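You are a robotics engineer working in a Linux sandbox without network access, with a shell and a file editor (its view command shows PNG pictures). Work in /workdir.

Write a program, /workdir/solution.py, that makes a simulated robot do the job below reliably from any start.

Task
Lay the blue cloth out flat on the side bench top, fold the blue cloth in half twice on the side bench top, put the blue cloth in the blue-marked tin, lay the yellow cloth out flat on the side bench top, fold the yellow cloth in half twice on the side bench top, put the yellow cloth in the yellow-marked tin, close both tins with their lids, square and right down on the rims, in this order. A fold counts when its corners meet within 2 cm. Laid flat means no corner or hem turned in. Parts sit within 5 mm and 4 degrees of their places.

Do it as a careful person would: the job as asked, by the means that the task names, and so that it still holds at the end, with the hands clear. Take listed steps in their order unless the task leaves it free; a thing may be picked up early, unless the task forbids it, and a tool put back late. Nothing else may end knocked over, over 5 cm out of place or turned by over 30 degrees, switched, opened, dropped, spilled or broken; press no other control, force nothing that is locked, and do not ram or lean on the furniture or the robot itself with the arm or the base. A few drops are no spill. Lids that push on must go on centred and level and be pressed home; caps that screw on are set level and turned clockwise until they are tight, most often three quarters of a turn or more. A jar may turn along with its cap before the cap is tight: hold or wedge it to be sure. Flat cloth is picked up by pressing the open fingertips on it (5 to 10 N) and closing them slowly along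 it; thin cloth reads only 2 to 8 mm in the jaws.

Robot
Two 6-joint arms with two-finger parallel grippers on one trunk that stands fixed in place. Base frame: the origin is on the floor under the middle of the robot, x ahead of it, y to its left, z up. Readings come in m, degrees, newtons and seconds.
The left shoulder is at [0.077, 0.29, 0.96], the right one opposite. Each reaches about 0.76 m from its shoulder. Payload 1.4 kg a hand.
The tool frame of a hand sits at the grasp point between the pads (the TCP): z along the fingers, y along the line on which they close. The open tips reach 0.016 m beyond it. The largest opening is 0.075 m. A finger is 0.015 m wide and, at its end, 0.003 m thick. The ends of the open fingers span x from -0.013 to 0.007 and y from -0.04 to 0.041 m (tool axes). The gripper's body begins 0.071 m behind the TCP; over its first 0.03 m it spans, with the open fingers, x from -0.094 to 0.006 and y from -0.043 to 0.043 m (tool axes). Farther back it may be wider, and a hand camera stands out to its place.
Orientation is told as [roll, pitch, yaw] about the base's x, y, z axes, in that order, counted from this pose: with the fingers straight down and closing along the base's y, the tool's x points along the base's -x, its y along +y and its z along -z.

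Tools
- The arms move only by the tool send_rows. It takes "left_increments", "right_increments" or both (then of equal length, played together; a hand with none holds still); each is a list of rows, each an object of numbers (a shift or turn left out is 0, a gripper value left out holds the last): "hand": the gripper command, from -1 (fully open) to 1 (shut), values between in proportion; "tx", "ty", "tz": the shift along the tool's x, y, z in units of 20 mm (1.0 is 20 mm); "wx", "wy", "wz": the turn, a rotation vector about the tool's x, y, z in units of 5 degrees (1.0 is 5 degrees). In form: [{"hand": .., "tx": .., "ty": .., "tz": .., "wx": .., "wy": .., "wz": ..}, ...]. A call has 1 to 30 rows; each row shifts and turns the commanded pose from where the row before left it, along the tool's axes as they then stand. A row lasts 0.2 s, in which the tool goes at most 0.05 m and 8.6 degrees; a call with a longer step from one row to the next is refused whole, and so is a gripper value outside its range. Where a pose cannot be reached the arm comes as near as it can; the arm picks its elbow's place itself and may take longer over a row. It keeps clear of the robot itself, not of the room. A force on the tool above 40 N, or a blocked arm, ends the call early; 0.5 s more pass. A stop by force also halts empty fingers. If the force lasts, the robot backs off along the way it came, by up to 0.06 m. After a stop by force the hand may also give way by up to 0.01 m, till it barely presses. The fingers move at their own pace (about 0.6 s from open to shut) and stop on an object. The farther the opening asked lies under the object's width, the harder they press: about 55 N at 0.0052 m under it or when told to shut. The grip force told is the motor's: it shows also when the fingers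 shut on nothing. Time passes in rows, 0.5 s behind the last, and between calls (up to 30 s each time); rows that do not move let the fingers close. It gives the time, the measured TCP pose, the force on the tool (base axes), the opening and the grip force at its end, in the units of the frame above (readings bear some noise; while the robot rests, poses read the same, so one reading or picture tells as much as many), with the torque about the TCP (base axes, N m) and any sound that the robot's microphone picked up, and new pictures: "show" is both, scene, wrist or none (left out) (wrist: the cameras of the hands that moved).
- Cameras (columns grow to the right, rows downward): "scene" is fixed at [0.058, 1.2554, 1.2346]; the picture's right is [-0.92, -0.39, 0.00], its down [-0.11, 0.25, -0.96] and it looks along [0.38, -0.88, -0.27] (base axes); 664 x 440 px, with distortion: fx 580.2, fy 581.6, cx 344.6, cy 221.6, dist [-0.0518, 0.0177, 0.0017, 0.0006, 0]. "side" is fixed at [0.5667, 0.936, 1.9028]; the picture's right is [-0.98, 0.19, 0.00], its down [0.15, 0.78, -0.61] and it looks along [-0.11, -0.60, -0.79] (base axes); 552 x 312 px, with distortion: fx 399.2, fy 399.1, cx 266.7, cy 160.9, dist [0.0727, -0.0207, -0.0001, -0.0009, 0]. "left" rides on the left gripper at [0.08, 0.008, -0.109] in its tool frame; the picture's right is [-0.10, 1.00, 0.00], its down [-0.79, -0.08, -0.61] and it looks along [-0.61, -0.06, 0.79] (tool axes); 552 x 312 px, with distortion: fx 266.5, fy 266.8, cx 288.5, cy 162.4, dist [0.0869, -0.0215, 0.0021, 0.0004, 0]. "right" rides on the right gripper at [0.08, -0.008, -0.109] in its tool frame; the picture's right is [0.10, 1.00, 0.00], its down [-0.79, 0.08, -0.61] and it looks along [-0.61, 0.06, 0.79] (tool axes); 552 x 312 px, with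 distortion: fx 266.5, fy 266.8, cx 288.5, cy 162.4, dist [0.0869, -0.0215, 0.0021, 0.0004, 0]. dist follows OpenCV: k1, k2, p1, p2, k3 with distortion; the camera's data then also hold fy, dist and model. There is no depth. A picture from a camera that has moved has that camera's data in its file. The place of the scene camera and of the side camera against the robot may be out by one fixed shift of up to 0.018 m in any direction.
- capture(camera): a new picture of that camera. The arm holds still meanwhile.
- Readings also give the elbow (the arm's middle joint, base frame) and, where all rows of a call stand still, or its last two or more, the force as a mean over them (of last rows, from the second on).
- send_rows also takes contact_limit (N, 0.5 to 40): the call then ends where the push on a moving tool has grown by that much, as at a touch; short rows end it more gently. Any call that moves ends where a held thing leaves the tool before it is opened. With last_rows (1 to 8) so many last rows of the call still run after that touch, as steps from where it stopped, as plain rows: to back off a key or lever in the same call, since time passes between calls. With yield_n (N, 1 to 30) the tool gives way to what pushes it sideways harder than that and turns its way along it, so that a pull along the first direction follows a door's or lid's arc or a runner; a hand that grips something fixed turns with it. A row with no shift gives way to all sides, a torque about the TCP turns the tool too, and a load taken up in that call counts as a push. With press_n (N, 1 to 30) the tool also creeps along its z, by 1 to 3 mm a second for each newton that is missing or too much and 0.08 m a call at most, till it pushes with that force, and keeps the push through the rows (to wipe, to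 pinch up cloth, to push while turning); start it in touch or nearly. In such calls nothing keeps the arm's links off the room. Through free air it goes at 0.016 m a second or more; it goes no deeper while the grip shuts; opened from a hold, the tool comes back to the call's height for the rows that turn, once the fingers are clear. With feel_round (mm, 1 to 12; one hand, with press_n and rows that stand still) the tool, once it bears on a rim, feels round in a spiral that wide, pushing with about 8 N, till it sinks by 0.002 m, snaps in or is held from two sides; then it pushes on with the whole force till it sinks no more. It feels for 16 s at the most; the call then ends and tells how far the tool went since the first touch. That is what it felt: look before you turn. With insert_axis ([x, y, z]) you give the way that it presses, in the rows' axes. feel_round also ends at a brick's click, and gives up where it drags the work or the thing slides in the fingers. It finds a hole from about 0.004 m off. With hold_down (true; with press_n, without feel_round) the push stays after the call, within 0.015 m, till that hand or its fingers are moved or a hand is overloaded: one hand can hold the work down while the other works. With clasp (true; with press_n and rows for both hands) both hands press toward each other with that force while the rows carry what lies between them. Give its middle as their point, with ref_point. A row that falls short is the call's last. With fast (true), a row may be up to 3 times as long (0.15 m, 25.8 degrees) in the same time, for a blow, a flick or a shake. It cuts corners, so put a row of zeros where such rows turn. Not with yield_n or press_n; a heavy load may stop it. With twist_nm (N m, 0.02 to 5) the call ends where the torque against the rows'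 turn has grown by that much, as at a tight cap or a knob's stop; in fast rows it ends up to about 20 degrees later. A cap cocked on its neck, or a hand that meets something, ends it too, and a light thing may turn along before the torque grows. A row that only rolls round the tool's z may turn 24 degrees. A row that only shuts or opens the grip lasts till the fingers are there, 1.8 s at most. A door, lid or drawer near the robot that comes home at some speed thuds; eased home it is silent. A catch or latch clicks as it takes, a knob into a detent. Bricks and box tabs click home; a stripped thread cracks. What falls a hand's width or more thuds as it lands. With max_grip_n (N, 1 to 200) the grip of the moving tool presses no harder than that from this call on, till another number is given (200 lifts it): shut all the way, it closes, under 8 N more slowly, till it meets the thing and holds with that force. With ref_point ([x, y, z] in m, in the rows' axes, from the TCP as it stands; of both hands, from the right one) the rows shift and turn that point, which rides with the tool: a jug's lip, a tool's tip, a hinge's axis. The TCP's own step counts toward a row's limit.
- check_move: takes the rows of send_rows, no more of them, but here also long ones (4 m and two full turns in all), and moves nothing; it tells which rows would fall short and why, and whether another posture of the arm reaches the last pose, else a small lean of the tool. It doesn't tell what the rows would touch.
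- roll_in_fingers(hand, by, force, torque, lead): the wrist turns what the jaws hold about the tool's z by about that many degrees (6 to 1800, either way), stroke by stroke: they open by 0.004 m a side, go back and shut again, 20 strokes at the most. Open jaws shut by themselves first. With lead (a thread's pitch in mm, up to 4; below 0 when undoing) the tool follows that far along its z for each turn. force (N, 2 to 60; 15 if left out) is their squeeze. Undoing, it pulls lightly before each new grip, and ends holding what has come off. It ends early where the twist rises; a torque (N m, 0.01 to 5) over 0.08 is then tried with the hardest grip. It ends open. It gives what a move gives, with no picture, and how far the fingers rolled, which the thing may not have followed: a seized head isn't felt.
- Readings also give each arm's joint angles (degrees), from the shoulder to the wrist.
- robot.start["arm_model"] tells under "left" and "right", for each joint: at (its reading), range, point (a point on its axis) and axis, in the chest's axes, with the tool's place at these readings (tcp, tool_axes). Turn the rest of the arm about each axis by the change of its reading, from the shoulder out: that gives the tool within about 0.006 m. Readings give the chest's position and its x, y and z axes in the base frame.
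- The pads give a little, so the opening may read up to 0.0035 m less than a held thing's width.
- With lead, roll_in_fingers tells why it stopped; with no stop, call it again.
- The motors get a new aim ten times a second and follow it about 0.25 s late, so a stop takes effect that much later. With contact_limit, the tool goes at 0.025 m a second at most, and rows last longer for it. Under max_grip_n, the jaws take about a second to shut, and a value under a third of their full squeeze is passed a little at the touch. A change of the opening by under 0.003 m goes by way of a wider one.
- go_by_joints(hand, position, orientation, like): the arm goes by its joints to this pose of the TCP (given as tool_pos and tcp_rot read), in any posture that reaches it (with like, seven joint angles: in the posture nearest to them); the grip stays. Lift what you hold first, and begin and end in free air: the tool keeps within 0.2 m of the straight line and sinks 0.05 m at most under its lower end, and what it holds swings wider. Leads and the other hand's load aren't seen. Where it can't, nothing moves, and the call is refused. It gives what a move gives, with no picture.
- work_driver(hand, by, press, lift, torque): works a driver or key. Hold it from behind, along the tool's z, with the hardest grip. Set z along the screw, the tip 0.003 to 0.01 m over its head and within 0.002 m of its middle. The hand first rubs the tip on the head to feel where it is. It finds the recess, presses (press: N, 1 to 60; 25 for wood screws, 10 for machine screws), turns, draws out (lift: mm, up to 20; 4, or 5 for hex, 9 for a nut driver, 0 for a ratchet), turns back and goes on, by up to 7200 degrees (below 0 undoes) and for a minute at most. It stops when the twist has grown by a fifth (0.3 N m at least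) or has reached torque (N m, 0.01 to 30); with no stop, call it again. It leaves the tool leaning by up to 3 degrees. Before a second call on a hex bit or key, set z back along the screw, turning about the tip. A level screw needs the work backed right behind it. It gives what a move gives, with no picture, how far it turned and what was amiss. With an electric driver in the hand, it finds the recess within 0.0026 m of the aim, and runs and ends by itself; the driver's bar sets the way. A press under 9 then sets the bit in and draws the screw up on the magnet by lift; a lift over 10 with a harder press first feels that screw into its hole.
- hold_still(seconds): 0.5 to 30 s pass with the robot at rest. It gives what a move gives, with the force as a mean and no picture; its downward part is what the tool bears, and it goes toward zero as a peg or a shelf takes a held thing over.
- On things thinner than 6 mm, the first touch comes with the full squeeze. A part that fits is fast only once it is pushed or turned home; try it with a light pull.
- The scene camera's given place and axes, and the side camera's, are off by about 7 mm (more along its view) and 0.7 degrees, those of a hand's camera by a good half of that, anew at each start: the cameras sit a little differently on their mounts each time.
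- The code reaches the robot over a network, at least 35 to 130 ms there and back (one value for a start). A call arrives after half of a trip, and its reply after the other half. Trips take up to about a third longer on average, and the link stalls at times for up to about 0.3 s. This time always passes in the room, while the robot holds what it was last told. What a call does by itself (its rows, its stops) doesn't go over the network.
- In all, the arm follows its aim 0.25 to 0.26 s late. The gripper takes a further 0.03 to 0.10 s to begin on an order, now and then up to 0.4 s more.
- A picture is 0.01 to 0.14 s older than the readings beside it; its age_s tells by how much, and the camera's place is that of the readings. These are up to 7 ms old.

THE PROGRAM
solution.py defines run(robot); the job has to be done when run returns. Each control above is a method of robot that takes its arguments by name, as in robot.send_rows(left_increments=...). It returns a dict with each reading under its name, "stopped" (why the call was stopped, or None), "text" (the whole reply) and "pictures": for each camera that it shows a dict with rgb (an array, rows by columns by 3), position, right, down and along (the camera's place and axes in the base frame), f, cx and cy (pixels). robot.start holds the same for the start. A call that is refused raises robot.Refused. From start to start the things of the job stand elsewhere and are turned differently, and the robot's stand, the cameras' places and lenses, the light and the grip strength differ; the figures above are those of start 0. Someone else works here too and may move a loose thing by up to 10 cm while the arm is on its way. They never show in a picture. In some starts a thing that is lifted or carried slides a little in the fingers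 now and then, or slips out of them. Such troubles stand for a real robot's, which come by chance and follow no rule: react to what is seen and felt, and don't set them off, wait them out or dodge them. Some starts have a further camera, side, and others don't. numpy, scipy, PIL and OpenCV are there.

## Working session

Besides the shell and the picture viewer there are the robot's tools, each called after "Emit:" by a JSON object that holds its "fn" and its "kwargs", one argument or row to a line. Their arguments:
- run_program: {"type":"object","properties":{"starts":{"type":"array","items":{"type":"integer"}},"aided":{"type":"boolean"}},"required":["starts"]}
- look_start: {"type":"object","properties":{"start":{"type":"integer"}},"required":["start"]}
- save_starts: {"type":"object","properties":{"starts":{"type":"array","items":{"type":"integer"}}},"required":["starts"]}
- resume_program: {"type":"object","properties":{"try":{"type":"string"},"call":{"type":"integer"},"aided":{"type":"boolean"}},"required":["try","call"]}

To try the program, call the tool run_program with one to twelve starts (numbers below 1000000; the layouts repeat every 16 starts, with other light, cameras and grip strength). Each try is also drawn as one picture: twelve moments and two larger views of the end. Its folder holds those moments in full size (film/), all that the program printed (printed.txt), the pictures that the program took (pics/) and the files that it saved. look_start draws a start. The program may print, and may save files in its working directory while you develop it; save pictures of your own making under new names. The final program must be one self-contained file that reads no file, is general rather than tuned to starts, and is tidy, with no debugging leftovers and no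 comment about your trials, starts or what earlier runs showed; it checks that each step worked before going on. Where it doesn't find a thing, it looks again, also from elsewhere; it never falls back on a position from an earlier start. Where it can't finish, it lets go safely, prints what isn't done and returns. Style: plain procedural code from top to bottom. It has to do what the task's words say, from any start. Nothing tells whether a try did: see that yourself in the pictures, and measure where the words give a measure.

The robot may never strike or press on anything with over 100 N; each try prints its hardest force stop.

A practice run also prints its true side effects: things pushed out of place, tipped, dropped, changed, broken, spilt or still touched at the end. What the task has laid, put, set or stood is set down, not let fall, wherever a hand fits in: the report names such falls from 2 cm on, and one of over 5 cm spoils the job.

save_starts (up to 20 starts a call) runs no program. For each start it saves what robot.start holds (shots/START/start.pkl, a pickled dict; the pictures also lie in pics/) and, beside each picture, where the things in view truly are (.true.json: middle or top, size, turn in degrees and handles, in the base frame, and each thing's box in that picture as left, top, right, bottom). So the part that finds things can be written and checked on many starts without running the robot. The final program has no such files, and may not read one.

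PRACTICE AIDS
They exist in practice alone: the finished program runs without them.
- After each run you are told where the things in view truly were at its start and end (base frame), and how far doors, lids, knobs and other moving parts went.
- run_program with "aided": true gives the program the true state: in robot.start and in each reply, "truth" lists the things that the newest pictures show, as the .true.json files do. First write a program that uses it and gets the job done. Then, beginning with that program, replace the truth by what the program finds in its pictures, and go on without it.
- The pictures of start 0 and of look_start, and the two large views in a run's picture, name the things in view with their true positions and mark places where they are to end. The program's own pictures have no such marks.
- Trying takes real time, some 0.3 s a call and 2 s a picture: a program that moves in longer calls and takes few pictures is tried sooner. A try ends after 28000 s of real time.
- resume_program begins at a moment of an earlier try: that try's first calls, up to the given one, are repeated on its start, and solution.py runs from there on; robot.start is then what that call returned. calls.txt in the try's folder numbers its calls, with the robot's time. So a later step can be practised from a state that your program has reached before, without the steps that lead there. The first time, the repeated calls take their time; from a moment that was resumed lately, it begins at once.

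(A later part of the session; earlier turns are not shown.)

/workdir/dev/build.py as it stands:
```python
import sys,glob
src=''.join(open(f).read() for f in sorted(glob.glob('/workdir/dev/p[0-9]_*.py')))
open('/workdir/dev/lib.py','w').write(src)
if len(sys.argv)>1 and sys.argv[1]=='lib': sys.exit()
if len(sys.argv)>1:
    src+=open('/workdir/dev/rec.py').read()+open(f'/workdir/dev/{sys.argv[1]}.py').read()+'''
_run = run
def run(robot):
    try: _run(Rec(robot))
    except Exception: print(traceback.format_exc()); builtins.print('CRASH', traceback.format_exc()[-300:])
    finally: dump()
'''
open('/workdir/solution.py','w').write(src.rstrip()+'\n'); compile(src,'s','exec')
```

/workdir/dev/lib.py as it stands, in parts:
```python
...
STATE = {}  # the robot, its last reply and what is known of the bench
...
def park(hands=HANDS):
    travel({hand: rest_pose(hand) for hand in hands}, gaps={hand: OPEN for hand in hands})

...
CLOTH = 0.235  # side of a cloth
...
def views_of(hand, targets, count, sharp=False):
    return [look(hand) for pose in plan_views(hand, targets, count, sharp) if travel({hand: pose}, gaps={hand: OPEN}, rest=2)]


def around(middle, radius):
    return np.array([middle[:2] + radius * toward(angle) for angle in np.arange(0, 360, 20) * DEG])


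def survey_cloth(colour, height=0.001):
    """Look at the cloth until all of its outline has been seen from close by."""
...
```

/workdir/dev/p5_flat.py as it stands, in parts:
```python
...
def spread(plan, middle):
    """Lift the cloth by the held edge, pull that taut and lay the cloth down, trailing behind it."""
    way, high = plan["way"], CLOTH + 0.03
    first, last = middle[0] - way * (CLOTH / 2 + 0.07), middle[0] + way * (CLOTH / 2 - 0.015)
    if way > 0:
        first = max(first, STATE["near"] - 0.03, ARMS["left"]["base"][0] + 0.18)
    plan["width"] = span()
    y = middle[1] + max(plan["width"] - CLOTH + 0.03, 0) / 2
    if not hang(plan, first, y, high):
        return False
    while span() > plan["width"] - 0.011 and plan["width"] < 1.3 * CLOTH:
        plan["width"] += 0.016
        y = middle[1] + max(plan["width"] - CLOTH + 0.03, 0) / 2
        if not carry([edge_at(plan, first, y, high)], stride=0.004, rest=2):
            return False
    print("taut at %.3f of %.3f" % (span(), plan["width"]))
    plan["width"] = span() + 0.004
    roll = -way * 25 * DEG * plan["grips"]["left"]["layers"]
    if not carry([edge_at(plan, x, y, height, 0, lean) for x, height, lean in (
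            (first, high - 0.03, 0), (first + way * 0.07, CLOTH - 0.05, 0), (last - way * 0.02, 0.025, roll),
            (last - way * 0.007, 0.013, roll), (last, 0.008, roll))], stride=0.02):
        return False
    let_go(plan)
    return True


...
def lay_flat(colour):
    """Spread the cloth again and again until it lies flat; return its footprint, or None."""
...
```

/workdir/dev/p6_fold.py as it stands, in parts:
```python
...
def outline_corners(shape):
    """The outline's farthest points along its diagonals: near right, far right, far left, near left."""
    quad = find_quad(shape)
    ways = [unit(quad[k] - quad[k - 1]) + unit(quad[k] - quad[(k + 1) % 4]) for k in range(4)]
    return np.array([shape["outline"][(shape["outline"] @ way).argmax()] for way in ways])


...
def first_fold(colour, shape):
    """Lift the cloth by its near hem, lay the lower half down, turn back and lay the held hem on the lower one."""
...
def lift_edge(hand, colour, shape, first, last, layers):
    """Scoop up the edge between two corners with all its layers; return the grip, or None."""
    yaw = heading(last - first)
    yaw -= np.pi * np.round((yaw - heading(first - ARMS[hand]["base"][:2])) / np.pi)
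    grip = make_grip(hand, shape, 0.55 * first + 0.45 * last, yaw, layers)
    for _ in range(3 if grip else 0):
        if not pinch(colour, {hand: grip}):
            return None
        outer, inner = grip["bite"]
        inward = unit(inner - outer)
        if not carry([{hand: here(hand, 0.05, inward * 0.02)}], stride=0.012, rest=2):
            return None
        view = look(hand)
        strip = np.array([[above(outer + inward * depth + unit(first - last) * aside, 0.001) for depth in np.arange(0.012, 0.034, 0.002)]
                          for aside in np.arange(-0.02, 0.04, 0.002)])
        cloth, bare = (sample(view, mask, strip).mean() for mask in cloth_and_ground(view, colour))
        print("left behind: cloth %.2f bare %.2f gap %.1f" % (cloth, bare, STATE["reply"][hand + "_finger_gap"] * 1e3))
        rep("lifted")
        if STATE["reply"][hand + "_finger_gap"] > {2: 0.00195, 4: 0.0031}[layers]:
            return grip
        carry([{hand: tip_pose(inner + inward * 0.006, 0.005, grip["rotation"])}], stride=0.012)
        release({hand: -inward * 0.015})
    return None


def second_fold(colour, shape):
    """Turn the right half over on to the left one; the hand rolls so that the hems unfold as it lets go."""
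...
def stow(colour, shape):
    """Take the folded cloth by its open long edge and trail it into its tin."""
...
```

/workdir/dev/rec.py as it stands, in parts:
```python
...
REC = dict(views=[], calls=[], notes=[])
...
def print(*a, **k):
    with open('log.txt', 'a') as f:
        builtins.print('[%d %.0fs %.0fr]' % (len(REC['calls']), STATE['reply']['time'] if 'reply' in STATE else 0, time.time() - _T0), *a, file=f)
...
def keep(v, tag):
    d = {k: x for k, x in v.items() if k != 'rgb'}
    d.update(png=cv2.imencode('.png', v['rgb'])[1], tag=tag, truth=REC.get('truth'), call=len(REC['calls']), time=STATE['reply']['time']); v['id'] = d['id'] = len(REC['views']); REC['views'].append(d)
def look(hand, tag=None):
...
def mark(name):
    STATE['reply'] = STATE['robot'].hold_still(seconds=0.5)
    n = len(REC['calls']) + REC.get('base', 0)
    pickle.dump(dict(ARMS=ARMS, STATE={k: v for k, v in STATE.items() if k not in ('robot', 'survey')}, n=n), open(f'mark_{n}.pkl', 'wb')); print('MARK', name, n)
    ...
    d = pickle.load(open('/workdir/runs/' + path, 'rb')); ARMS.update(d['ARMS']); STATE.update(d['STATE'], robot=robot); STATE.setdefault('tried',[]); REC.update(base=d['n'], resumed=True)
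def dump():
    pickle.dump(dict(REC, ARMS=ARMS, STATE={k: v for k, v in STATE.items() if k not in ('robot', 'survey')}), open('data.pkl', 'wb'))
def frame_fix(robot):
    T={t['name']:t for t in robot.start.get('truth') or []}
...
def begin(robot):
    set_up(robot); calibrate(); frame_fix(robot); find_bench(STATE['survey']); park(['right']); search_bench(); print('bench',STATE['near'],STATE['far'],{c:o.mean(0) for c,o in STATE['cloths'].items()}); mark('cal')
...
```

View /workdir/view/a.png

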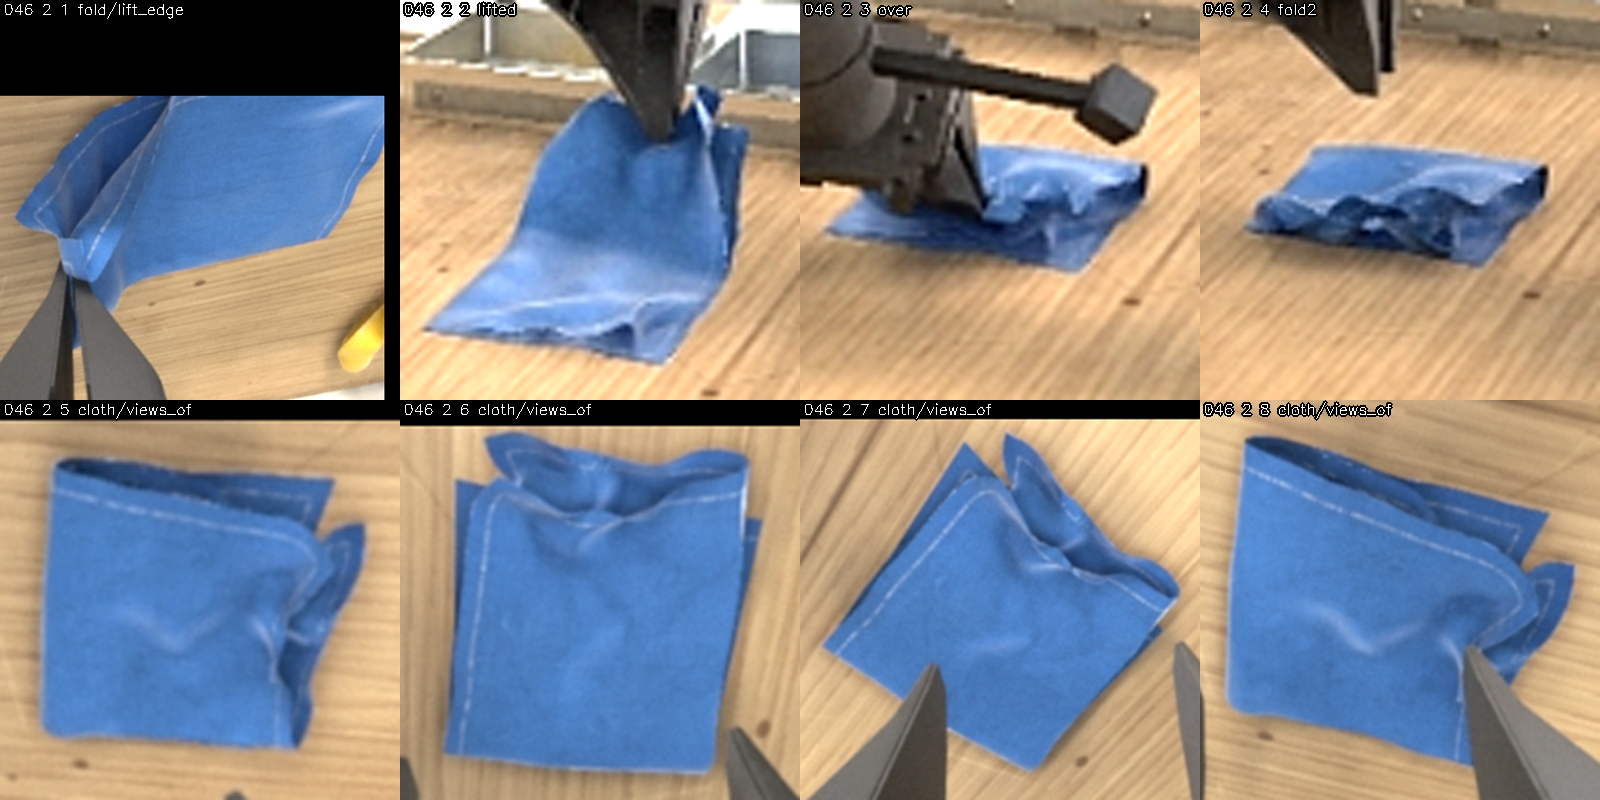

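```bash
cd /workdir; python3 - <<'E'
s=open('dev/p5_flat.py').read()
s=s.replace('''(first, high - 0.03, 0), (first + way * 0.07, CLOTH - 0.05, 0), (last - way * 0.02, 0.025, roll),
            (last - way * 0.007, 0.013, roll), (last, 0.008, roll))], stride=0.02):''','''(first + way * 0.01, 0.225, 0), (first + way * 0.06, 0.203, 0), (first + way * 0.11, 0.172, 0),
            (last - way * 0.02, 0.025, roll), (last - way * 0.007, 0.013, roll), (last, 0.008, roll))], stride=0.02):''')
open('dev/p5_flat.py','w').write(s)
s=open('dev/p6_fold.py').read()
s=s.replace('''if STATE["reply"][hand + "_finger_gap"] > {2: 0.00195, 4: 0.0031}[layers]:''','''if cloth < 0.25 * bare:''')
open('dev/p6_fold.py','w').write(s)
s=open('dev/rec.py').read()
s=s.replace("def dump():\n","def dump():\n    print('cpu %.0f'%time.process_time())\n")
s=s.replace("tag=tag, truth=REC.get('truth'),","tag=tag, colour=STATE.get('colour'), truth=REC.get('truth'),")
open('dev/rec.py','w').write(s)
E
cat > dev/x_flat.py <<'E'

ROUNDS=7
def run(robot):
    begin(robot); STATE['colour']=colour='blue'
    STATE['shape']=shape=lay_flat(colour); mark('flat')
    if shape is None or not first_fold(colour,shape): return
    park(['right']); STATE['shape']=shape=survey_cloth(colour); print(np.round(outline_corners(shape)*1e3).tolist()); mark('fold1')
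    if not second_fold(colour,shape): return
    STATE['shape']=shape=survey_cloth(colour); print(np.round(outline_corners(shape)*1e3).tolist()); mark('fold2')
    print(stow(colour,shape)); views_of('right',around(STATE['tins'][colour],0.08),2); mark('stowed')
E
python3 dev/build.py x_flat
```

```text
(no output)
```

Emit:
{"fn": "run_program", "kwargs": {
  "starts": [0,1,3,4,5,6,7,8,10,11],
  "aided": true
}}

```text
start 0: the program ran to its end; ended at 597 s after 303 calls; force stops 0; side effects: none; picture: runs/047_start0/film.png
truly, at the start (base frame, m): blue cloth middle [0.391, 0.293, 0.744], its own corners [[0.364, 0.39, 0.733], [0.393, 0.325, 0.731], [0.427, 0.254, 0.742], [0.334, 0.336, 0.731]], 29% lying open; side bench top top [0.534, -0.04, 0.73], turned -90.0 degrees; blue-marked tin top [0.404, -0.22, 0.733], turned -90.0 degrees; yellow cloth middle [0.631, 0.311, 0.746], its own corners [[0.539, 0.385, 0.738], [0.576, 0.339, 0.731], [0.733, 0.276, 0.731], [0.698, 0.356, 0.732]], 30% lying open; yellow-marked tin top [0.586, -0.22, 0.733], turned -90.0 degrees; square tin lid middle [0.395, -0.431, 0.747], turned -93.0 degrees; square tin lid middle [0.638, -0.43, 0.747], turned 92.0 degrees; strapped tin pair middle [0.495, -0.22, 0.75], turned -90.0 degrees
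truly, at the end (base frame, m): blue cloth middle [0.405, 0.114, 0.736], its own corners [[0.39, 0.179, 0.746], [0.389, 0.189, 0.74], [0.355, 0.186, 0.731], [0.383, 0.18, 0.731]], 27% lying open; side bench top top [0.534, -0.04, 0.73], turned -90.0 degrees; blue-marked tin top [0.404, -0.22, 0.733], turned -90.0 degrees; yellow cloth middle [0.631, 0.311, 0.746], its own corners [[0.539, 0.385, 0.738], [0.576, 0.339, 0.731], [0.733, 0.276, 0.731], [0.698, 0.356, 0.732]], 30% lying open; yellow-marked tin top [0.586, -0.22, 0.733], turned -90.0 degrees; square tin lid middle [0.395, -0.431, 0.747], turned -93.0 degrees; square tin lid middle [0.638, -0.43, 0.747], turned 92.0 degrees; strapped tin pair middle [0.495, -0.22, 0.75], turned -90.0 degrees

start 1: the program ran to its end; ended at 586 s after 314 calls; force stops 0; side effects: none; picture: runs/047_start1/film.png
truly, at the start (base frame, m): blue cloth middle [0.357, 0.35, 0.745], its own corners [[0.324, 0.455, 0.731], [0.368, 0.383, 0.731], [0.375, 0.291, 0.76], [0.292, 0.393, 0.731]], 31% lying open; side bench top top [0.534, 0.01, 0.73], turned -90.0 degrees; blue-marked tin top [0.404, -0.17, 0.733], turned -90.0 degrees; yellow cloth middle [0.638, 0.291, 0.746], its own corners [[0.534, 0.35, 0.735], [0.576, 0.297, 0.731], [0.74, 0.247, 0.731], [0.714, 0.344, 0.731]], 32% lying open; yellow-marked tin top [0.586, -0.17, 0.733], turned -90.0 degrees; square tin lid middle [0.395, -0.374, 0.747], turned -80.0 degrees; square tin lid middle [0.666, -0.364, 0.747], turned -92.0 degrees; strapped tin pair middle [0.495, -0.17, 0.75], turned -90.0 degrees
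truly, at the end (base frame, m): blue cloth middle [0.37, -0.16, 0.756], its own corners [[0.396, -0.127, 0.735], [0.46, -0.163, 0.75], [0.459, -0.164, 0.747], [0.398, -0.168, 0.751]], 22% lying open; side bench top top [0.534, 0.01, 0.73], turned -90.0 degrees; blue-marked tin top [0.404, -0.17, 0.733], turned -90.0 degrees; yellow cloth middle [0.638, 0.291, 0.746], its own corners [[0.534, 0.35, 0.735], [0.576, 0.297, 0.731], [0.74, 0.247, 0.731], [0.714, 0.344, 0.731]], 32% lying open; yellow-marked tin top [0.586, -0.17, 0.733], turned -90.0 degrees; square tin lid middle [0.395, -0.374, 0.747], turned -80.0 degrees; square tin lid middle [0.666, -0.364, 0.747], turned -92.0 degrees; strapped tin pair middle [0.495, -0.17, 0.75], turned -90.0 degrees

start 3: the program ran to its end; ended at 663 s after 349 calls; force stops 0; side effects: none; picture: runs/047_start3/film.png
truly, at the start (base frame, m): blue cloth middle [0.424, 0.277, 0.746], its own corners [[0.38, 0.375, 0.731], [0.444, 0.299, 0.731], [0.45, 0.131, 0.749], [0.364, 0.331, 0.731]], 36% lying open; side bench top top [0.534, -0.04, 0.73], turned -90.0 degrees; blue-marked tin top [0.404, -0.22, 0.733], turned -90.0 degrees; yellow cloth middle [0.658, 0.287, 0.741], its own corners [[0.542, 0.34, 0.734], [0.587, 0.294, 0.731], [0.758, 0.257, 0.731], [0.744, 0.356, 0.731]], 39% lying open; yellow-marked tin top [0.586, -0.22, 0.733], turned -90.0 degrees; square tin lid middle [0.422, -0.431, 0.747], turned -99.0 degrees; square tin lid middle [0.666, -0.428, 0.747], turned -169.0 degrees; strapped tin pair middle [0.495, -0.22, 0.75], turned -90.0 degrees
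truly, at the end (base frame, m): blue cloth middle [0.438, 0.079, 0.732], its own corners [[0.325, 0.198, 0.736], [0.538, 0.187, 0.731], [0.552, -0.038, 0.731], [0.32, -0.04, 0.732]], 95% lying open; side bench top top [0.534, -0.04, 0.73], turned -90.0 degrees; blue-marked tin top [0.404, -0.22, 0.733], turned -90.0 degrees; yellow cloth middle [0.658, 0.287, 0.741], its own corners [[0.542, 0.34, 0.734], [0.587, 0.294, 0.731], [0.758, 0.257, 0.731], [0.744, 0.356, 0.731]], 39% lying open; yellow-marked tin top [0.586, -0.22, 0.733], turned -90.0 degrees; square tin lid middle [0.422, -0.431, 0.747], turned -99.0 degrees; square tin lid middle [0.666, -0.428, 0.747], turned -169.0 degrees; strapped tin pair middle [0.495, -0.22, 0.75], turned -90.0 degrees

start 4: the program ran to its end; ended at 474 s after 260 calls; force stops 0; side effects: blue polisher is still touched; picture: runs/047_start4/film.png
truly, at the start (base frame, m): blue cloth middle [0.264, 0.274, 0.744], its own corners [[0.217, 0.357, 0.731], [0.272, 0.301, 0.731], [0.297, 0.221, 0.746], [0.225, 0.326, 0.731]], 30% lying open; side bench top top [0.434, 0.01, 0.73], turned -90.0 degrees; blue-marked tin top [0.304, -0.17, 0.733], turned -90.0 degrees; yellow cloth middle [0.51, 0.283, 0.744], its own corners [[0.408, 0.342, 0.732], [0.432, 0.307, 0.731], [0.611, 0.282, 0.731], [0.588, 0.325, 0.732]], 27% lying open; yellow-marked tin top [0.486, -0.17, 0.733], turned -90.0 degrees; square tin lid middle [0.279, -0.377, 0.747], turned -93.0 degrees; square tin lid middle [0.581, -0.374, 0.747], turned -97.0 degrees; strapped tin pair middle [0.395, -0.17, 0.75], turned -90.0 degrees
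truly, at the end (base frame, m): blue cloth middle [0.382, 0.118, 0.732], its own corners [[0.498, 0.248, 0.731], [0.494, 0.012, 0.731], [0.264, -0.012, 0.733], [0.286, 0.215, 0.746]], 90% lying open; side bench top top [0.434, 0.01, 0.73], turned -90.0 degrees; blue-marked tin top [0.304, -0.17, 0.733], turned -90.0 degrees; yellow cloth middle [0.51, 0.283, 0.744], its own corners [[0.408, 0.342, 0.732], [0.432, 0.307, 0.731], [0.611, 0.282, 0.731], [0.588, 0.325, 0.732]], 27% lying open; square tin lid middle [0.279, -0.377, 0.747], turned -93.0 degrees; square tin lid middle [0.581, -0.374, 0.747], turned -97.0 degrees; strapped tin pair middle [0.395, -0.17, 0.75], turned -90.0 degrees

start 5: the program ran to its end; ended at 539 s after 282 calls; force stops 0; side effects: blue polisher is still touched; picture: runs/047_start5/film.png
truly, at the start (base frame, m): blue cloth middle [0.34, 0.295, 0.741], its own corners [[0.304, 0.392, 0.736], [0.334, 0.327, 0.731], [0.371, 0.203, 0.74], [0.282, 0.344, 0.731]], 32% lying open; side bench top top [0.434, -0.04, 0.73], turned -90.0 degrees; blue-marked tin top [0.304, -0.22, 0.733], turned -90.0 degrees; yellow cloth middle [0.548, 0.312, 0.747], its own corners [[0.43, 0.311, 0.735], [0.488, 0.284, 0.73], [0.657, 0.321, 0.731], [0.598, 0.381, 0.731]], 30% lying open; yellow-marked tin top [0.486, -0.22, 0.733], turned -90.0 degrees; square tin lid middle [0.286, -0.438, 0.747], turned -85.0 degrees; square tin lid middle [0.564, -0.436, 0.747], turned -92.0 degrees; strapped tin pair middle [0.395, -0.22, 0.75], turned -90.0 degrees
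truly, at the end (base frame, m): blue cloth middle [0.419, 0.098, 0.788], its own corners [[0.355, 0.222, 0.734], [0.328, -0.007, 0.732], [0.446, -0.028, 0.872], [0.445, 0.201, 0.861]], 47% lying open; side bench top top [0.434, -0.04, 0.73], turned -90.0 degrees; blue-marked tin top [0.304, -0.22, 0.733], turned -90.0 degrees; yellow cloth middle [0.548, 0.312, 0.747], its own corners [[0.43, 0.311, 0.735], [0.488, 0.284, 0.73], [0.657, 0.321, 0.731], [0.598, 0.381, 0.731]], 30% lying open; yellow-marked tin top [0.486, -0.22, 0.733], turned -90.0 degrees; square tin lid middle [0.286, -0.438, 0.747], turned -85.0 degrees; square tin lid middle [0.564, -0.436, 0.747], turned -92.0 degrees; strapped tin pair middle [0.395, -0.22, 0.75], turned -90.0 degrees

start 6: the program ran to its end; ended at 697 s after 385 calls; force stops 0; side effects: none; picture: runs/047_start6/film.png
truly, at the start (base frame, m): blue cloth middle [0.386, 0.224, 0.745], its own corners [[0.341, 0.307, 0.731], [0.382, 0.243, 0.731], [0.387, 0.202, 0.757], [0.324, 0.278, 0.731]], 31% lying open; side bench top top [0.534, -0.14, 0.73], turned -90.0 degrees; blue-marked tin top [0.404, -0.32, 0.733], turned -90.0 degrees; yellow cloth middle [0.571, 0.174, 0.748], its own corners [[0.51, 0.262, 0.731], [0.531, 0.204, 0.731], [0.648, 0.132, 0.733], [0.535, 0.2, 0.758]], 21% lying open; yellow-marked tin top [0.586, -0.32, 0.733], turned -90.0 degrees; square tin lid middle [0.398, -0.525, 0.747], turned -80.0 degrees; square tin lid middle [0.645, -0.525, 0.747], turned -100.0 degrees; strapped tin pair middle [0.495, -0.32, 0.75], turned -90.0 degrees
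truly, at the end (base frame, m): blue cloth middle [0.368, -0.324, 0.752], its own corners [[0.395, -0.376, 0.735], [0.418, -0.381, 0.735], [0.424, -0.292, 0.735], [0.396, -0.298, 0.735]], 16% lying open; side bench top top [0.534, -0.14, 0.73], turned -90.0 degrees; blue-marked tin top [0.404, -0.32, 0.733], turned -90.0 degrees; yellow cloth middle [0.565, 0.172, 0.744], its own corners [[0.51, 0.261, 0.731], [0.531, 0.204, 0.731], [0.625, 0.132, 0.749], [0.536, 0.204, 0.758]], 22% lying open; yellow-marked tin top [0.586, -0.32, 0.733], turned -90.0 degrees; square tin lid middle [0.398, -0.525, 0.747], turned -80.0 degrees; square tin lid middle [0.645, -0.525, 0.747], turned -100.0 degrees; strapped tin pair middle [0.495, -0.32, 0.75], turned -90.0 degrees

start 7: the program ran to its end; ended at 681 s after 339 calls; force stops 0; side effects: none; picture: runs/047_start7/film.png
truly, at the start (base frame, m): blue cloth middle [0.321, 0.336, 0.748], its own corners [[0.307, 0.439, 0.731], [0.319, 0.364, 0.731], [0.355, 0.255, 0.731], [0.27, 0.391, 0.731]], 30% lying open; side bench top top [0.484, -0.04, 0.73], turned -90.0 degrees; blue-marked tin top [0.354, -0.22, 0.733], turned -90.0 degrees; yellow cloth middle [0.598, 0.325, 0.744], its own corners [[0.49, 0.326, 0.735], [0.536, 0.302, 0.731], [0.724, 0.27, 0.731], [0.629, 0.424, 0.731]], 37% lying open; yellow-marked tin top [0.536, -0.22, 0.733], turned -90.0 degrees; square tin lid middle [0.344, -0.415, 0.747], turned -94.0 degrees; square tin lid middle [0.62, -0.419, 0.747], turned -96.0 degrees; strapped tin pair middle [0.445, -0.22, 0.75], turned -90.0 degrees
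truly, at the end (base frame, m): blue cloth middle [0.364, -0.045, 0.746], its own corners [[0.446, -0.027, 0.731], [0.401, -0.06, 0.731], [0.325, 0.015, 0.731], [0.387, -0.005, 0.731]], 24% lying open; side bench top top [0.484, -0.04, 0.73], turned -90.0 degrees; blue-marked tin top [0.354, -0.22, 0.733], turned -90.0 degrees; yellow cloth middle [0.598, 0.325, 0.744], its own corners [[0.49, 0.326, 0.735], [0.536, 0.302, 0.731], [0.724, 0.27, 0.731], [0.629, 0.424, 0.731]], 37% lying open; yellow-marked tin top [0.536, -0.22, 0.733], turned -90.0 degrees; square tin lid middle [0.344, -0.415, 0.747], turned -94.0 degrees; square tin lid middle [0.62, -0.419, 0.747], turned -96.0 degrees; strapped tin pair middle [0.445, -0.22, 0.75], turned -90.0 degrees

start 8: the program ran to its end; ended at 686 s after 365 calls; force stops 0; side effects: none; picture: runs/047_start8/film.png
truly, at the start (base frame, m): blue cloth middle [0.331, 0.227, 0.746], its own corners [[0.285, 0.315, 0.731], [0.335, 0.258, 0.731], [0.353, 0.159, 0.772], [0.294, 0.245, 0.731]], 30% lying open; side bench top top [0.434, -0.04, 0.73], turned -90.0 degrees; blue-marked tin top [0.304, -0.22, 0.733], turned -90.0 degrees; yellow cloth middle [0.513, 0.245, 0.747], its own corners [[0.403, 0.266, 0.736], [0.459, 0.249, 0.731], [0.623, 0.255, 0.731], [0.504, 0.289, 0.742]], 26% lying open; yellow-marked tin top [0.486, -0.22, 0.733], turned -90.0 degrees; square tin lid middle [0.299, -0.44, 0.747], turned -90.0 degrees; square tin lid middle [0.565, -0.427, 0.747], turned -99.0 degrees; strapped tin pair middle [0.395, -0.22, 0.75], turned -90.0 degrees
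truly, at the end (base frame, m): blue cloth middle [0.382, 0.055, 0.733], its own corners [[0.499, -0.065, 0.731], [0.275, -0.044, 0.733], [0.27, 0.169, 0.744], [0.495, 0.169, 0.731]], 93% lying open; side bench top top [0.434, -0.04, 0.73], turned -90.0 degrees; blue-marked tin top [0.304, -0.22, 0.733], turned -90.0 degrees; yellow cloth middle [0.515, 0.25, 0.745], its own corners [[0.404, 0.261, 0.736], [0.459, 0.249, 0.731], [0.623, 0.255, 0.731], [0.513, 0.303, 0.746]], 28% lying open; yellow-marked tin top [0.486, -0.22, 0.733], turned -90.0 degrees; square tin lid middle [0.299, -0.44, 0.747], turned -90.0 degrees; square tin lid middle [0.565, -0.427, 0.747], turned -99.0 degrees; strapped tin pair middle [0.395, -0.22, 0.75], turned -90.0 degrees

start 10: the program ran to its end; ended at 700 s after 371 calls; force stops 0; side effects: none; picture: runs/047_start10/film.png
truly, at the start (base frame, m): blue cloth middle [0.312, 0.219, 0.747], its own corners [[0.277, 0.302, 0.731], [0.298, 0.254, 0.733], [0.345, 0.179, 0.75], [0.261, 0.262, 0.731]], 28% lying open; side bench top top [0.484, -0.04, 0.73], turned -90.0 degrees; blue-marked tin top [0.354, -0.22, 0.733], turned -90.0 degrees; yellow cloth middle [0.494, 0.258, 0.747], its own corners [[0.381, 0.281, 0.736], [0.438, 0.251, 0.731], [0.593, 0.273, 0.731], [0.544, 0.329, 0.742]], 26% lying open; yellow-marked tin top [0.536, -0.22, 0.733], turned -90.0 degrees; square tin lid middle [0.327, -0.416, 0.747], turned -88.0 degrees; square tin lid middle [0.583, -0.432, 0.747], turned -85.0 degrees; strapped tin pair middle [0.445, -0.22, 0.75], turned -90.0 degrees
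truly, at the end (base frame, m): blue cloth middle [0.339, -0.219, 0.743], its own corners [[0.412, -0.18, 0.735], [0.413, -0.19, 0.735], [0.394, -0.181, 0.736], [0.368, -0.19, 0.735]], 25% lying open; side bench top top [0.484, -0.04, 0.73], turned -90.0 degrees; blue-marked tin top [0.354, -0.22, 0.733], turned -90.0 degrees; yellow cloth middle [0.494, 0.259, 0.746], its own corners [[0.382, 0.279, 0.735], [0.437, 0.251, 0.731], [0.593, 0.273, 0.731], [0.546, 0.33, 0.741]], 26% lying open; yellow-marked tin top [0.536, -0.22, 0.733], turned -90.0 degrees; square tin lid middle [0.327, -0.416, 0.747], turned -88.0 degrees; square tin lid middle [0.583, -0.432, 0.747], turned -85.0 degrees; strapped tin pair middle [0.445, -0.22, 0.75], turned -90.0 degrees

start 11: the program ran to its end; ended at 781 s after 425 calls; force stops 0; side effects: none; picture: runs/047_start11/film.png
truly, at the start (base frame, m): blue cloth middle [0.427, 0.161, 0.744], its own corners [[0.383, 0.248, 0.731], [0.421, 0.19, 0.731], [0.448, 0.113, 0.756], [0.365, 0.209, 0.731]], 32% lying open; side bench top top [0.534, -0.14, 0.73], turned -90.0 degrees; blue-marked tin top [0.404, -0.32, 0.733], turned -90.0 degrees; yellow cloth middle [0.651, 0.153, 0.748], its own corners [[0.549, 0.203, 0.735], [0.581, 0.143, 0.731], [0.756, 0.15, 0.731], [0.658, 0.163, 0.762]], 27% lying open; yellow-marked tin top [0.586, -0.32, 0.733], turned -90.0 degrees; square tin lid middle [0.401, -0.534, 0.747], turned -86.0 degrees; square tin lid middle [0.65, -0.509, 0.747], turned -90.0 degrees; strapped tin pair middle [0.495, -0.32, 0.75], turned -90.0 degrees
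truly, at the end (base frame, m): blue cloth middle [0.392, 0.136, 0.736], its own corners [[0.366, 0.209, 0.731], [0.394, 0.211, 0.733], [0.361, 0.211, 0.733], [0.367, 0.206, 0.732]], 26% lying open; side bench top top [0.534, -0.14, 0.73], turned -90.0 degrees; blue-marked tin top [0.404, -0.32, 0.733], turned -90.0 degrees; yellow cloth middle [0.651, 0.153, 0.748], its own corners [[0.549, 0.203, 0.733], [0.583, 0.143, 0.731], [0.756, 0.15, 0.731], [0.658, 0.163, 0.762]], 27% lying open; yellow-marked tin top [0.586, -0.32, 0.733], turned -90.0 degrees; square tin lid middle [0.401, -0.534, 0.747], turned -86.0 degrees; square tin lid middle [0.65, -0.509, 0.747], turned -90.0 degrees; strapped tin pair middle [0.495, -0.32, 0.75], turned -90.0 degrees
```

```bash
cd /workdir; dev/L 047 "calib|state|flat\?|plan|cut|Error|cpu|isn't|fold|stow" 130
```

```text
== 047_start0
[60] calibrated on 1254 sightings, misfit 0.24, bench top at 0.730
[79] state open 0.29 top 41 sides [ 62 71 79 124.] diag [150 60.] z [ 3 1 12 1.]
[79] flat? area 0.29 hem 0.48 corners 2 [123 121 215 103.] [12 16 23 10.]
[79] plan: way -1 cost 11.2 yaws [26 43.]
[90] the cloth isn't where it was seen
[106] state open 0.31 top 35 sides [ 62 67 81 129.] diag [147 64.] z [ 2 1 13 1.]
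[106] flat? area 0.32 hem 0.52 corners 2 [158 122 205 85.] [17 14 13 15.]
[106] plan: way -1 cost 11.4 yaws [4 6.]
[146] state open 0.69 top 32 sides [210 192 84 208.] diag [216 262.] z [ 7 1 10 1.]
[146] flat? area 0.74 hem 0.72 corners 2 [228 147 211 230.] [11 13 3 17.]
[146] plan: way 1 cost 2.8 yaws [-10 1.]
[182] state open 0.94 top 15 sides [239 223 231 236.] diag [338 319.] z [1 1 1 4.]
[182] flat? area 0.99 hem 0.94 corners 3 [227 229 240 237.] [11 4 2 4.]
[213] fold1 top 18 [[346, -64, 1], [346, -44, 6], [338, 178, 1], [335, 171, 1]] 0.49 []
[241] fold2 top 32 [[361, 176, 31], [352, 186, 19], [343, 190, 1], [338, 179, 1]] 0.26 []
[303] cpu 28
== 047_start1
[63] calibrated on 1236 sightings, misfit 0.25, bench top at 0.730
[82] state open 0.31 top 47 sides [ 70 84 97 135.] diag [174 77.] z [ 1 1 30 1.]
[82] flat? area 0.32 hem 0.53 corners 2 [162 107 233 103.] [25 10 23 21.]
[82] plan: way -1 cost 5.6 yaws [-7 36.]
[88] move cut short: stopped in row 19 (left hand): the held thing left the tool
[89] move cut short: stopped in row 6 (left hand): the held thing left the tool
[122] state open 0.83 top 20 sides [231 165 200 235.] diag [337 230.] z [1 1 1 2.]
[122] flat? area 0.87 hem 0.90 corners 3 [243 215 200 241.] [17 25 12 1.]
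[122] plan: way -1 cost -0.4 yaws [-90 90.]
[159] state open 0.91 top 18 sides [219 238 218 236.] diag [332 313.] z [1 1 1 4.]
[159] flat? area 0.95 hem 0.71 corners 1 [239 220 238 217.] [ 2 10 0 8.]
[159] plan: way 1 cost 3.4 yaws [-11 2.]
[197] state open 0.94 top 15 sides [233 222 239 239.] diag [331 329.] z [1 1 1 6.]
[197] flat? area 0.99 hem 0.99 corners 4 [244 235 230 226.] [6 5 8 6.]
[228] fold1 top 17 [[318, 230, 3], [341, -5, 1], [351, -3, 2], [329, 236, 3]] 0.46 []
[256] fold2 top 24 [[320, 238, 1], [324, 232, 20], [306, 232, 16], [329, 245, 6]] 0.28 []
[292] move cut short: stopped in row 23 (right hand): the held thing left the tool
[308] stowed top 88 [[382, -127, 5], [446, -164, 20], [445, -165, 17], [384, -168, 21]] 0.22 []
[314] cpu 30
== 047_start10
[60] calibrated on 1245 sightings, misfit 0.23, bench top at 0.729
[79] state open 0.28 top 43 sides [ 43 52 90 120.] diag [142 38.] z [ 1 3 20 1.]
[79] flat? area 0.31 hem 0.45 corners 2 [186 123 193 66.] [27 20 20 7.]
[79] plan: way -1 cost 6.5 yaws [ 6 -35.]
[98] move cut short: stopped in row 19 (right hand): the held thing left the tool
[99] move cut short: stopped in row 6 (right hand): the held thing left the tool
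[121] state open 0.72 top 33 sides [230 107 222 239.] diag [305 240.] z [1 1 1 5.]
[121] flat? area 0.75 hem 0.93 corners 3 [243 208 156 246.] [27 10 13 9.]
[121] plan: way -1 cost 0.1 yaws [-90 90.]
[129] move cut short: stopped in row 25 (left hand): the held thing left the tool
[136] the cloth isn't where it was seen
[152] state open 0.71 top 33 sides [227 112 223 226.] diag [307 237.] z [ 1 1 1 16.]
[152] flat? area 0.75 hem 0.87 corners 2 [241 211 164 228.] [27 13 10 6.]
[152] plan: way 1 cost 4.3 yaws [-15 -11.]
[165] move cut short: out of reach
[179] move cut short: out of reach
[204] state open 0.84 top 28 sides [232 173 243 239.] diag [317 307.] z [1 1 1 7.]
[204] flat? area 0.86 hem 0.96 corners 4 [237 177 221 242.] [7 2 8 9.]
[204] plan: way -1 cost -0.4 yaws [-90 90.]
[212] move cut short: stopped in row 25 (left hand): the held thing left the tool
[246] state open 0.94 top 14 sides [232 233 233 237.] diag [338 323.] z [ 1 3 9 10.]
[246] flat? area 0.99 hem 0.97 corners 2 [238 231 237 225.] [8 8 3 3.]
[252] move cut short: stopped in row 23 (left hand): the held thing left the tool
[282] fold1 top 17 [[334, -62, 1], [351, -52, 7], [330, 173, 10], [324, 168, 1]] 0.49 []
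[301] move cut short: stopped in row 17 (left hand): the held thing left the tool
[312] fold2 top 21 [[333, 182, 20], [336, 184, 5], [327, 168, 9], [326, 167, 1]] 0.26 []
[333] move cut short: stopped in row 21 (right hand): the held thing left the tool
[366] stowed top 27 [[403, -178, 5], [404, -188, 5], [385, -179, 6], [359, -188, 5]] 0.25 []
[371] cpu 27
== 047_start11
[60] calibrated on 1126 sightings, misfit 0.28, bench top at 0.731
[79] state open 0.32 top 43 sides [ 43 69 85 129.] diag [152 59.] z [ 1 1 26 1.]
[79] flat? area 0.33 hem 0.46 corners 2 [179 112 202 88.] [21 11 22 9.]
[79] plan: way -1 cost 6.0 yaws [-10 -4.]
[133] state open 0.94 top 14 sides [228 241 230 217.] diag [325 322.] z [ 1 1 13 1.]
[133] flat? area 1.02 hem 0.95 corners 3 [239 235 240 236.] [22 5 3 10.]
[133] plan: way 1 cost 1.3 yaws [ 2 14.]
[148] move cut short: stopped in row 19 (right hand): the held thing left the tool
[171] state open 0.97 top 14 sides [238 244 234 223.] diag [330 334.] z [ 1 1 14 1.]
[171] flat? area 1.03 hem 0.95 corners 3 [239 235 240 238.] [18 4 1 5.]
[171] plan: way 1 cost 0.9 yaws [-8 4.]
[185] the cloth isn't where it was seen
[200] state open 0.94 top 17 sides [232 218 237 224.] diag [316 328.] z [ 1 1 14 1.]
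[200] flat? area 1.00 hem 0.92 corners 2 [243 239 225 232.] [15 4 8 7.]
[200] plan: way -1 cost 1.4 yaws [-90 90.]
[239] state open 0.9 top 23 sides [236 237 201 217.] diag [299 329.] z [4 1 0 1.]
[239] flat? area 0.95 hem 0.82 corners 3 [246 192 241 239.] [ 2 5 4 11.]
[239] plan: way 1 cost 2.1 yaws [-90 90.]
[255] move cut short: stopped in row 25 (right hand): the held thing left the tool
[291] state open 0.95 top 16 sides [230 236 228 231.] diag [325 328.] z [16 1 8 1.]
[291] flat? area 1.03 hem 0.91 corners 2 [247 232 239 234.] [9 7 6 9.]
[327] fold1 top 25 [[327, 205, 1], [333, -33, 3], [340, -4, 15], [345, 200, 3]] 0.46 []
[355] fold2 top 35 [[326, 209, 1], [346, 212, 21], [334, 216, 11], [343, 204, 1]] 0.27 []
[375] move cut short: stopped in row 23 (right hand): the held thing left the tool
[393] move cut short: stopped in row 15 (right hand): the held thing left the tool
[410] move cut short: stopped in row 23 (right hand): the held thing left the tool
[425] cpu 31
== 047_start3
[60] calibrated on 1041 sightings, misfit 0.20, bench top at 0.730
[79] state open 0.36 top 49 sides [ 47 99 169 218.] diag [254 86.] z [ 1 1 19 1.]
[79] flat? area 0.36 hem 0.66 corners 2 [200 108 247 84.] [19 7 22 6.]
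[79] plan: way -1 cost 3.8 yaws [6 6.]
[130] state open 0.83 top 23 sides [215 238 209 234.] diag [331 303.] z [1 1 5 1.]
[130] flat? area 0.88 hem 0.97 corners 3 [223 209 232 219.] [6 3 3 0.]
[130] plan: way -1 cost -0.3 yaws [-90 90.]
[167] state open 0.9 top 15 sides [233 239 218 241.] diag [331 327.] z [1 1 1 1.]
[167] flat? area 0.95 hem 0.73 corners 2 [242 216 234 222.] [0 3 1 1.]
[167] plan: way 1 cost 1.2 yaws [-12 16.]
[180] the cloth isn't where it was seen
[195] state open 0.89 top 17 sides [223 217 236 241.] diag [329 319.] z [7 1 2 1.]
[195] flat? area 0.95 hem 0.97 corners 2 [243 232 216 221.] [7 3 3 0.]
[195] plan: way -1 cost -0.1 yaws [-90 90.]
[233] state open 0.91 top 15 sides [228 233 222 242.] diag [326 327.] z [12 1 1 1.]
[233] flat? area 0.96 hem 0.75 corners 1 [242 217 234 225.] [1 3 4 2.]
[233] plan: way 1 cost 2.8 yaws [-12 1.]
[239] move cut short: stopped in row 23 (left hand): the held thing left the tool
[246] the cloth isn't where it was seen
[263] state open 0.89 top 21 sides [210 215 232 241.] diag [313 321.] z [1 1 2 1.]
[263] flat? area 0.95 hem 0.92 corners 2 [243 231 221 219.] [ 5 3 15 1.]
[263] plan: way -1 cost -0.5 yaws [-90 90.]
[298] state open 0.91 top 15 sides [228 231 215 244.] diag [322 327.] z [6 1 1 1.]
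[298] flat? area 0.96 hem 0.69 corners 2 [243 216 234 225.] [ 1 2 10 1.]
[298] plan: way 1 cost 4.0 yaws [-11 27.]
[327] move cut short: stopped in row 24 (right hand): the held thing left the tool
[349] cpu 31
== 047_start4
[63] calibrated on 1296 sightings, misfit 0.30, bench top at 0.734
[82] state open 0.3 top 45 sides [ 32 78 85 128.] diag [158 53.] z [ 1 1 16 1.]
[82] flat? area 0.31 hem 0.46 corners 1 [146 125 201 98.] [ 2 16 17 18.]
[82] plan: way -1 cost 10.8 yaws [45 45.]
[90] move cut short: stopped in row 22 (left hand): the held thing left the tool
[131] state open 0.34 top 38 sides [ 18 87 84 140.] diag [152 82.] z [ 1 1 25 1.]
[131] flat? area 0.36 hem 0.47 corners 0 [156 123 194 114.] [12 6 14 19.]
[131] plan: way 1 cost 11.3 yaws [-14 -33.]
[139] move cut short: stopped in row 23 (left hand): the held thing left the tool
[154] move cut short: stopped in row 21 (left hand): the held thing left the tool
[155] move cut short: stopped in row 8 (left hand): the held thing left the tool
[165] move cut short: stopped in row 17 (right hand): the held thing left the tool
[166] move cut short: stopped in row 8 (right hand): the held thing left the tool
[180] move cut short: stopped in row 25 (right hand): the held thing left the tool
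[207] state open 0.41 top 26 sides [ 28 142 116 231.] diag [256 119.] z [ 1 11 1 1.]
[207] flat? area 0.44 hem 0.59 corners 2 [254 88 230 120.] [ 8 6 19 24.]
[207] plan: way -1 cost 2.1 yaws [-90 90.]
[245] state open 0.93 top 14 sides [233 231 233 226.] diag [349 302.] z [1 1 3 1.]
[245] flat? area 0.98 hem 0.97 corners 2 [240 232 228 231.] [ 1 5 2 11.]
[260] the cloth isn't where it was seen
[260] cpu 27
== 047_start5
[63] calibrated on 1359 sightings, misfit 0.22, bench top at 0.731
[82] state open 0.32 top 39 sides [ 53 72 130 167.] diag [201 55.] z [ 6 1 10 1.]
[82] flat? area 0.34 hem 0.49 corners 2 [188 111 222 78.] [19 5 24 4.]
[82] plan: way -1 cost 6.4 yaws [ 4 42.]
[90] move cut short: stopped in row 21 (left hand): the held thing left the tool
[122] state open 0.71 top 25 sides [239 150 225 227.] diag [324 265.] z [1 1 1 1.]
[122] flat? area 0.77 hem 0.78 corners 3 [219 238 140 244.] [ 6 11 6 1.]
[122] plan: way -1 cost 0.1 yaws [-90 90.]
[157] state open 0.86 top 19 sides [215 239 225 234.] diag [340 305.] z [1 1 8 1.]
[157] flat? area 0.91 hem 0.77 corners 2 [227 220 231 212.] [4 8 2 1.]
[157] plan: way 1 cost 2.2 yaws [-1 -2.]
[194] state open 0.89 top 15 sides [201 233 224 239.] diag [341 292.] z [10 1 7 1.]
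[194] flat? area 0.95 hem 0.87 corners 2 [244 221 239 214.] [8 6 2 6.]
[194] plan: way 1 cost 2.5 yaws [-2 11.]
[205] the cloth isn't where it was seen
[220] state open 0.9 top 19 sides [198 203 239 235.] diag [326 290.] z [4 1 8 1.]
[220] flat? area 0.96 hem 0.87 corners 1 [241 239 224 219.] [ 7 7 11 12.]
[220] plan: way 1 cost 3.0 yaws [-4 8.]
[232] the cloth isn't where it was seen
[247] state open 0.95 top 14 sides [213 226 237 243.] diag [332 317.] z [7 1 8 1.]
[247] flat? area 1.01 hem 0.89 corners 3 [244 239 238 227.] [ 9 7 11 8.]
[282] cpu 30
== 047_start6
[60] calibrated on 1297 sightings, misfit 0.28, bench top at 0.727
[79] state open 0.31 top 45 sides [ 34 76 49 102.] diag [118 68.] z [ 1 1 27 1.]
[79] flat? area 0.32 hem 0.47 corners 2 [162 114 190 100.] [18 10 23 19.]
[79] plan: way -1 cost 5.9 yaws [6 8.]
[123] state open 0.94 top 17 sides [231 239 226 219.] diag [328 319.] z [ 1 1 13 1.]
[123] flat? area 0.99 hem 0.91 corners 2 [237 228 235 238.] [22 6 4 5.]
[123] plan: way -1 cost 1.9 yaws [-90 90.]
[142] move cut short: stopped in row 15 (right hand): the held thing left the tool
[143] move cut short: stopped in row 6 (right hand): the held thing left the tool
[144] move cut short: stopped in row 10 (right hand): the held thing left the tool
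[167] state open 0.92 top 16 sides [221 239 230 232.] diag [333 320.] z [ 1 1 12 1.]
[167] flat? area 0.98 hem 0.81 corners 3 [247 233 234 217.] [8 5 4 2.]
[167] plan: way -1 cost 2.4 yaws [-47 4.]
[202] move cut short: out of reach
[219] state open 0.9 top 24 sides [243 243 226 226.] diag [335 328.] z [ 1 1 11 1.]
[219] flat? area 0.95 hem 0.92 corners 4 [225 207 238 244.] [2 4 7 1.]
[219] plan: way 1 cost 2.1 yaws [-23 -4.]
[225] move cut short: stopped in row 23 (left hand): the held thing left the tool
[259] state open 0.95 top 12 sides [239 244 239 240.] diag [339 342.] z [ 1 1 11 1.]
[259] flat? area 1.04 hem 0.97 corners 3 [239 233 243 238.] [2 8 1 4.]
[293] fold1 top 19 [[314, -18, 2], [318, -15, 5], [340, 208, 19], [334, 212, 4]] 0.5 []
[327] fold2 top 20 [[351, 227, 8], [344, 229, 9], [340, 212, 13], [335, 216, 1]] 0.26 []
[347] move cut short: stopped in row 21 (right hand): the held thing left the tool
[380] stowed top 65 [[406, -376, 5], [429, -381, 5], [435, -292, 5], [407, -298, 5]] 0.16 []
[385] cpu 30
== 047_start7
[60] calibrated on 1293 sightings, misfit 0.23, bench top at 0.732
[79] state open 0.3 top 53 sides [ 61 76 115 160.] diag [190 56.] z [1 1 1 1.]
[79] flat? area 0.30 hem 0.43 corners 1 [128 119 219 94.] [ 4 12 6 24.]
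[79] plan: way -1 cost 7.2 yaws [26 55.]
[117] state open 0.55 top 28 sides [213 93 106 181.] diag [192 200.] z [1 1 8 2.]
[117] flat? area 0.56 hem 0.62 corners 2 [201 184 127 231.] [39 6 10 13.]
[117] plan: way 1 cost 3.4 yaws [ -8 -22.]
[154] state open 0.78 top 34 sides [231 147 224 232.] diag [293 293.] z [3 1 1 1.]
[154] flat? area 0.83 hem 0.94 corners 2 [240 155 235 232.] [16 1 6 3.]
[154] plan: way 1 cost 1.8 yaws [-90 90.]
[195] state open 0.84 top 18 sides [225 161 227 230.] diag [291 303.] z [18 1 1 4.]
[195] flat? area 0.89 hem 0.80 corners 2 [247 186 234 230.] [19 7 2 2.]
[195] plan: way -1 cost 2.2 yaws [-90 90.]
[232] state open 0.92 top 19 sides [236 214 229 222.] diag [319 318.] z [9 1 2 3.]
[232] flat? area 0.98 hem 0.88 corners 1 [240 224 236 230.] [16 5 2 11.]
[232] plan: way 1 cost 4.5 yaws [-18 4.]
[271] state open 0.87 top 24 sides [243 166 203 241.] diag [324 269.] z [6 1 1 1.]
[271] flat? area 0.91 hem 0.88 corners 3 [213 193 247 250.] [17 7 6 9.]
[271] plan: way 1 cost 1.2 yaws [-4 9.]
[309] state open 0.84 top 17 sides [239 175 221 205.] diag [305 291.] z [7 1 1 1.]
[309] flat? area 0.87 hem 0.76 corners 2 [241 189 240 208.] [15 2 4 2.]
[309] plan: way 1 cost 1.4 yaws [-2 11.]
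[332] move cut short: stopped in row 7 (left hand): the held thing left the tool
[339] cpu 30
== 047_start8
[60] calibrated on 1198 sightings, misfit 0.22, bench top at 0.730
[79] state open 0.3 top 43 sides [ 71 76 109 112.] diag [175 43.] z [ 1 1 42 1.]
[79] flat? area 0.30 hem 0.33 corners 0 [191 118 236 74.] [34 11 30 1.]
[79] plan: way 1 cost 11.5 yaws [-6 10.]
[86] move cut short: stopped in row 22 (left hand): the held thing left the tool
[123] state open 0.44 top 30 sides [178 179 135 182.] diag [270 50.] z [10 1 16 11.]
[123] flat? area 0.44 hem 0.53 corners 1 [208 203 228 77.] [ 8 13 7 19.]
[123] plan: way 1 cost 10.1 yaws [-6 20.]
[134] the cloth isn't where it was seen
[149] state open 0.46 top 34 sides [129 136 146 198.] diag [229 53.] z [10 1 12 11.]
[149] flat? area 0.46 hem 0.45 corners 0 [121 133 266 170.] [15 3 29 18.]
[149] plan: way -1 cost 7.0 yaws [ 1 -37.]
[157] move cut short: stopped in row 21 (left hand): the held thing left the tool
[212] state open 0.77 top 27 sides [230 204 132 180.] diag [260 258.] z [ 2 2 1 11.]
[212] flat? area 0.82 hem 0.70 corners 0 [219 215 191 232.] [22 23 7 11.]
[212] plan: way 1 cost 5.1 yaws [-19 4.]
[220] move cut short: stopped in row 23 (left hand): the held thing left the tool
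[228] move cut short: out of reach
[254] state open 0.78 top 26 sides [237 163 167 197.] diag [271 264.] z [3 5 1 6.]
[254] flat? area 0.80 hem 0.82 corners 2 [196 198 249 212.] [28 18 1 21.]
[254] plan: way 1 cost 1.0 yaws [-8 5.]
[293] state open 0.83 top 25 sides [228 180 214 232.] diag [314 288.] z [ 2 3 16 8.]
[293] flat? area 0.87 hem 0.89 corners 2 [215 197 240 233.] [20 17 0 16.]
[293] plan: way 1 cost 0.1 yaws [-90 90.]
[300] move cut short: stopped in row 25 (left hand): the held thing left the tool
[335] state open 0.93 top 17 sides [230 226 219 228.] diag [319 319.] z [ 3 7 16 1.]
[335] flat? area 0.98 hem 0.86 corners 1 [234 227 242 228.] [ 7 6 10 12.]
[335] plan: way -1 cost 1.6 yaws [-90 90.]
[365] cpu 28
```

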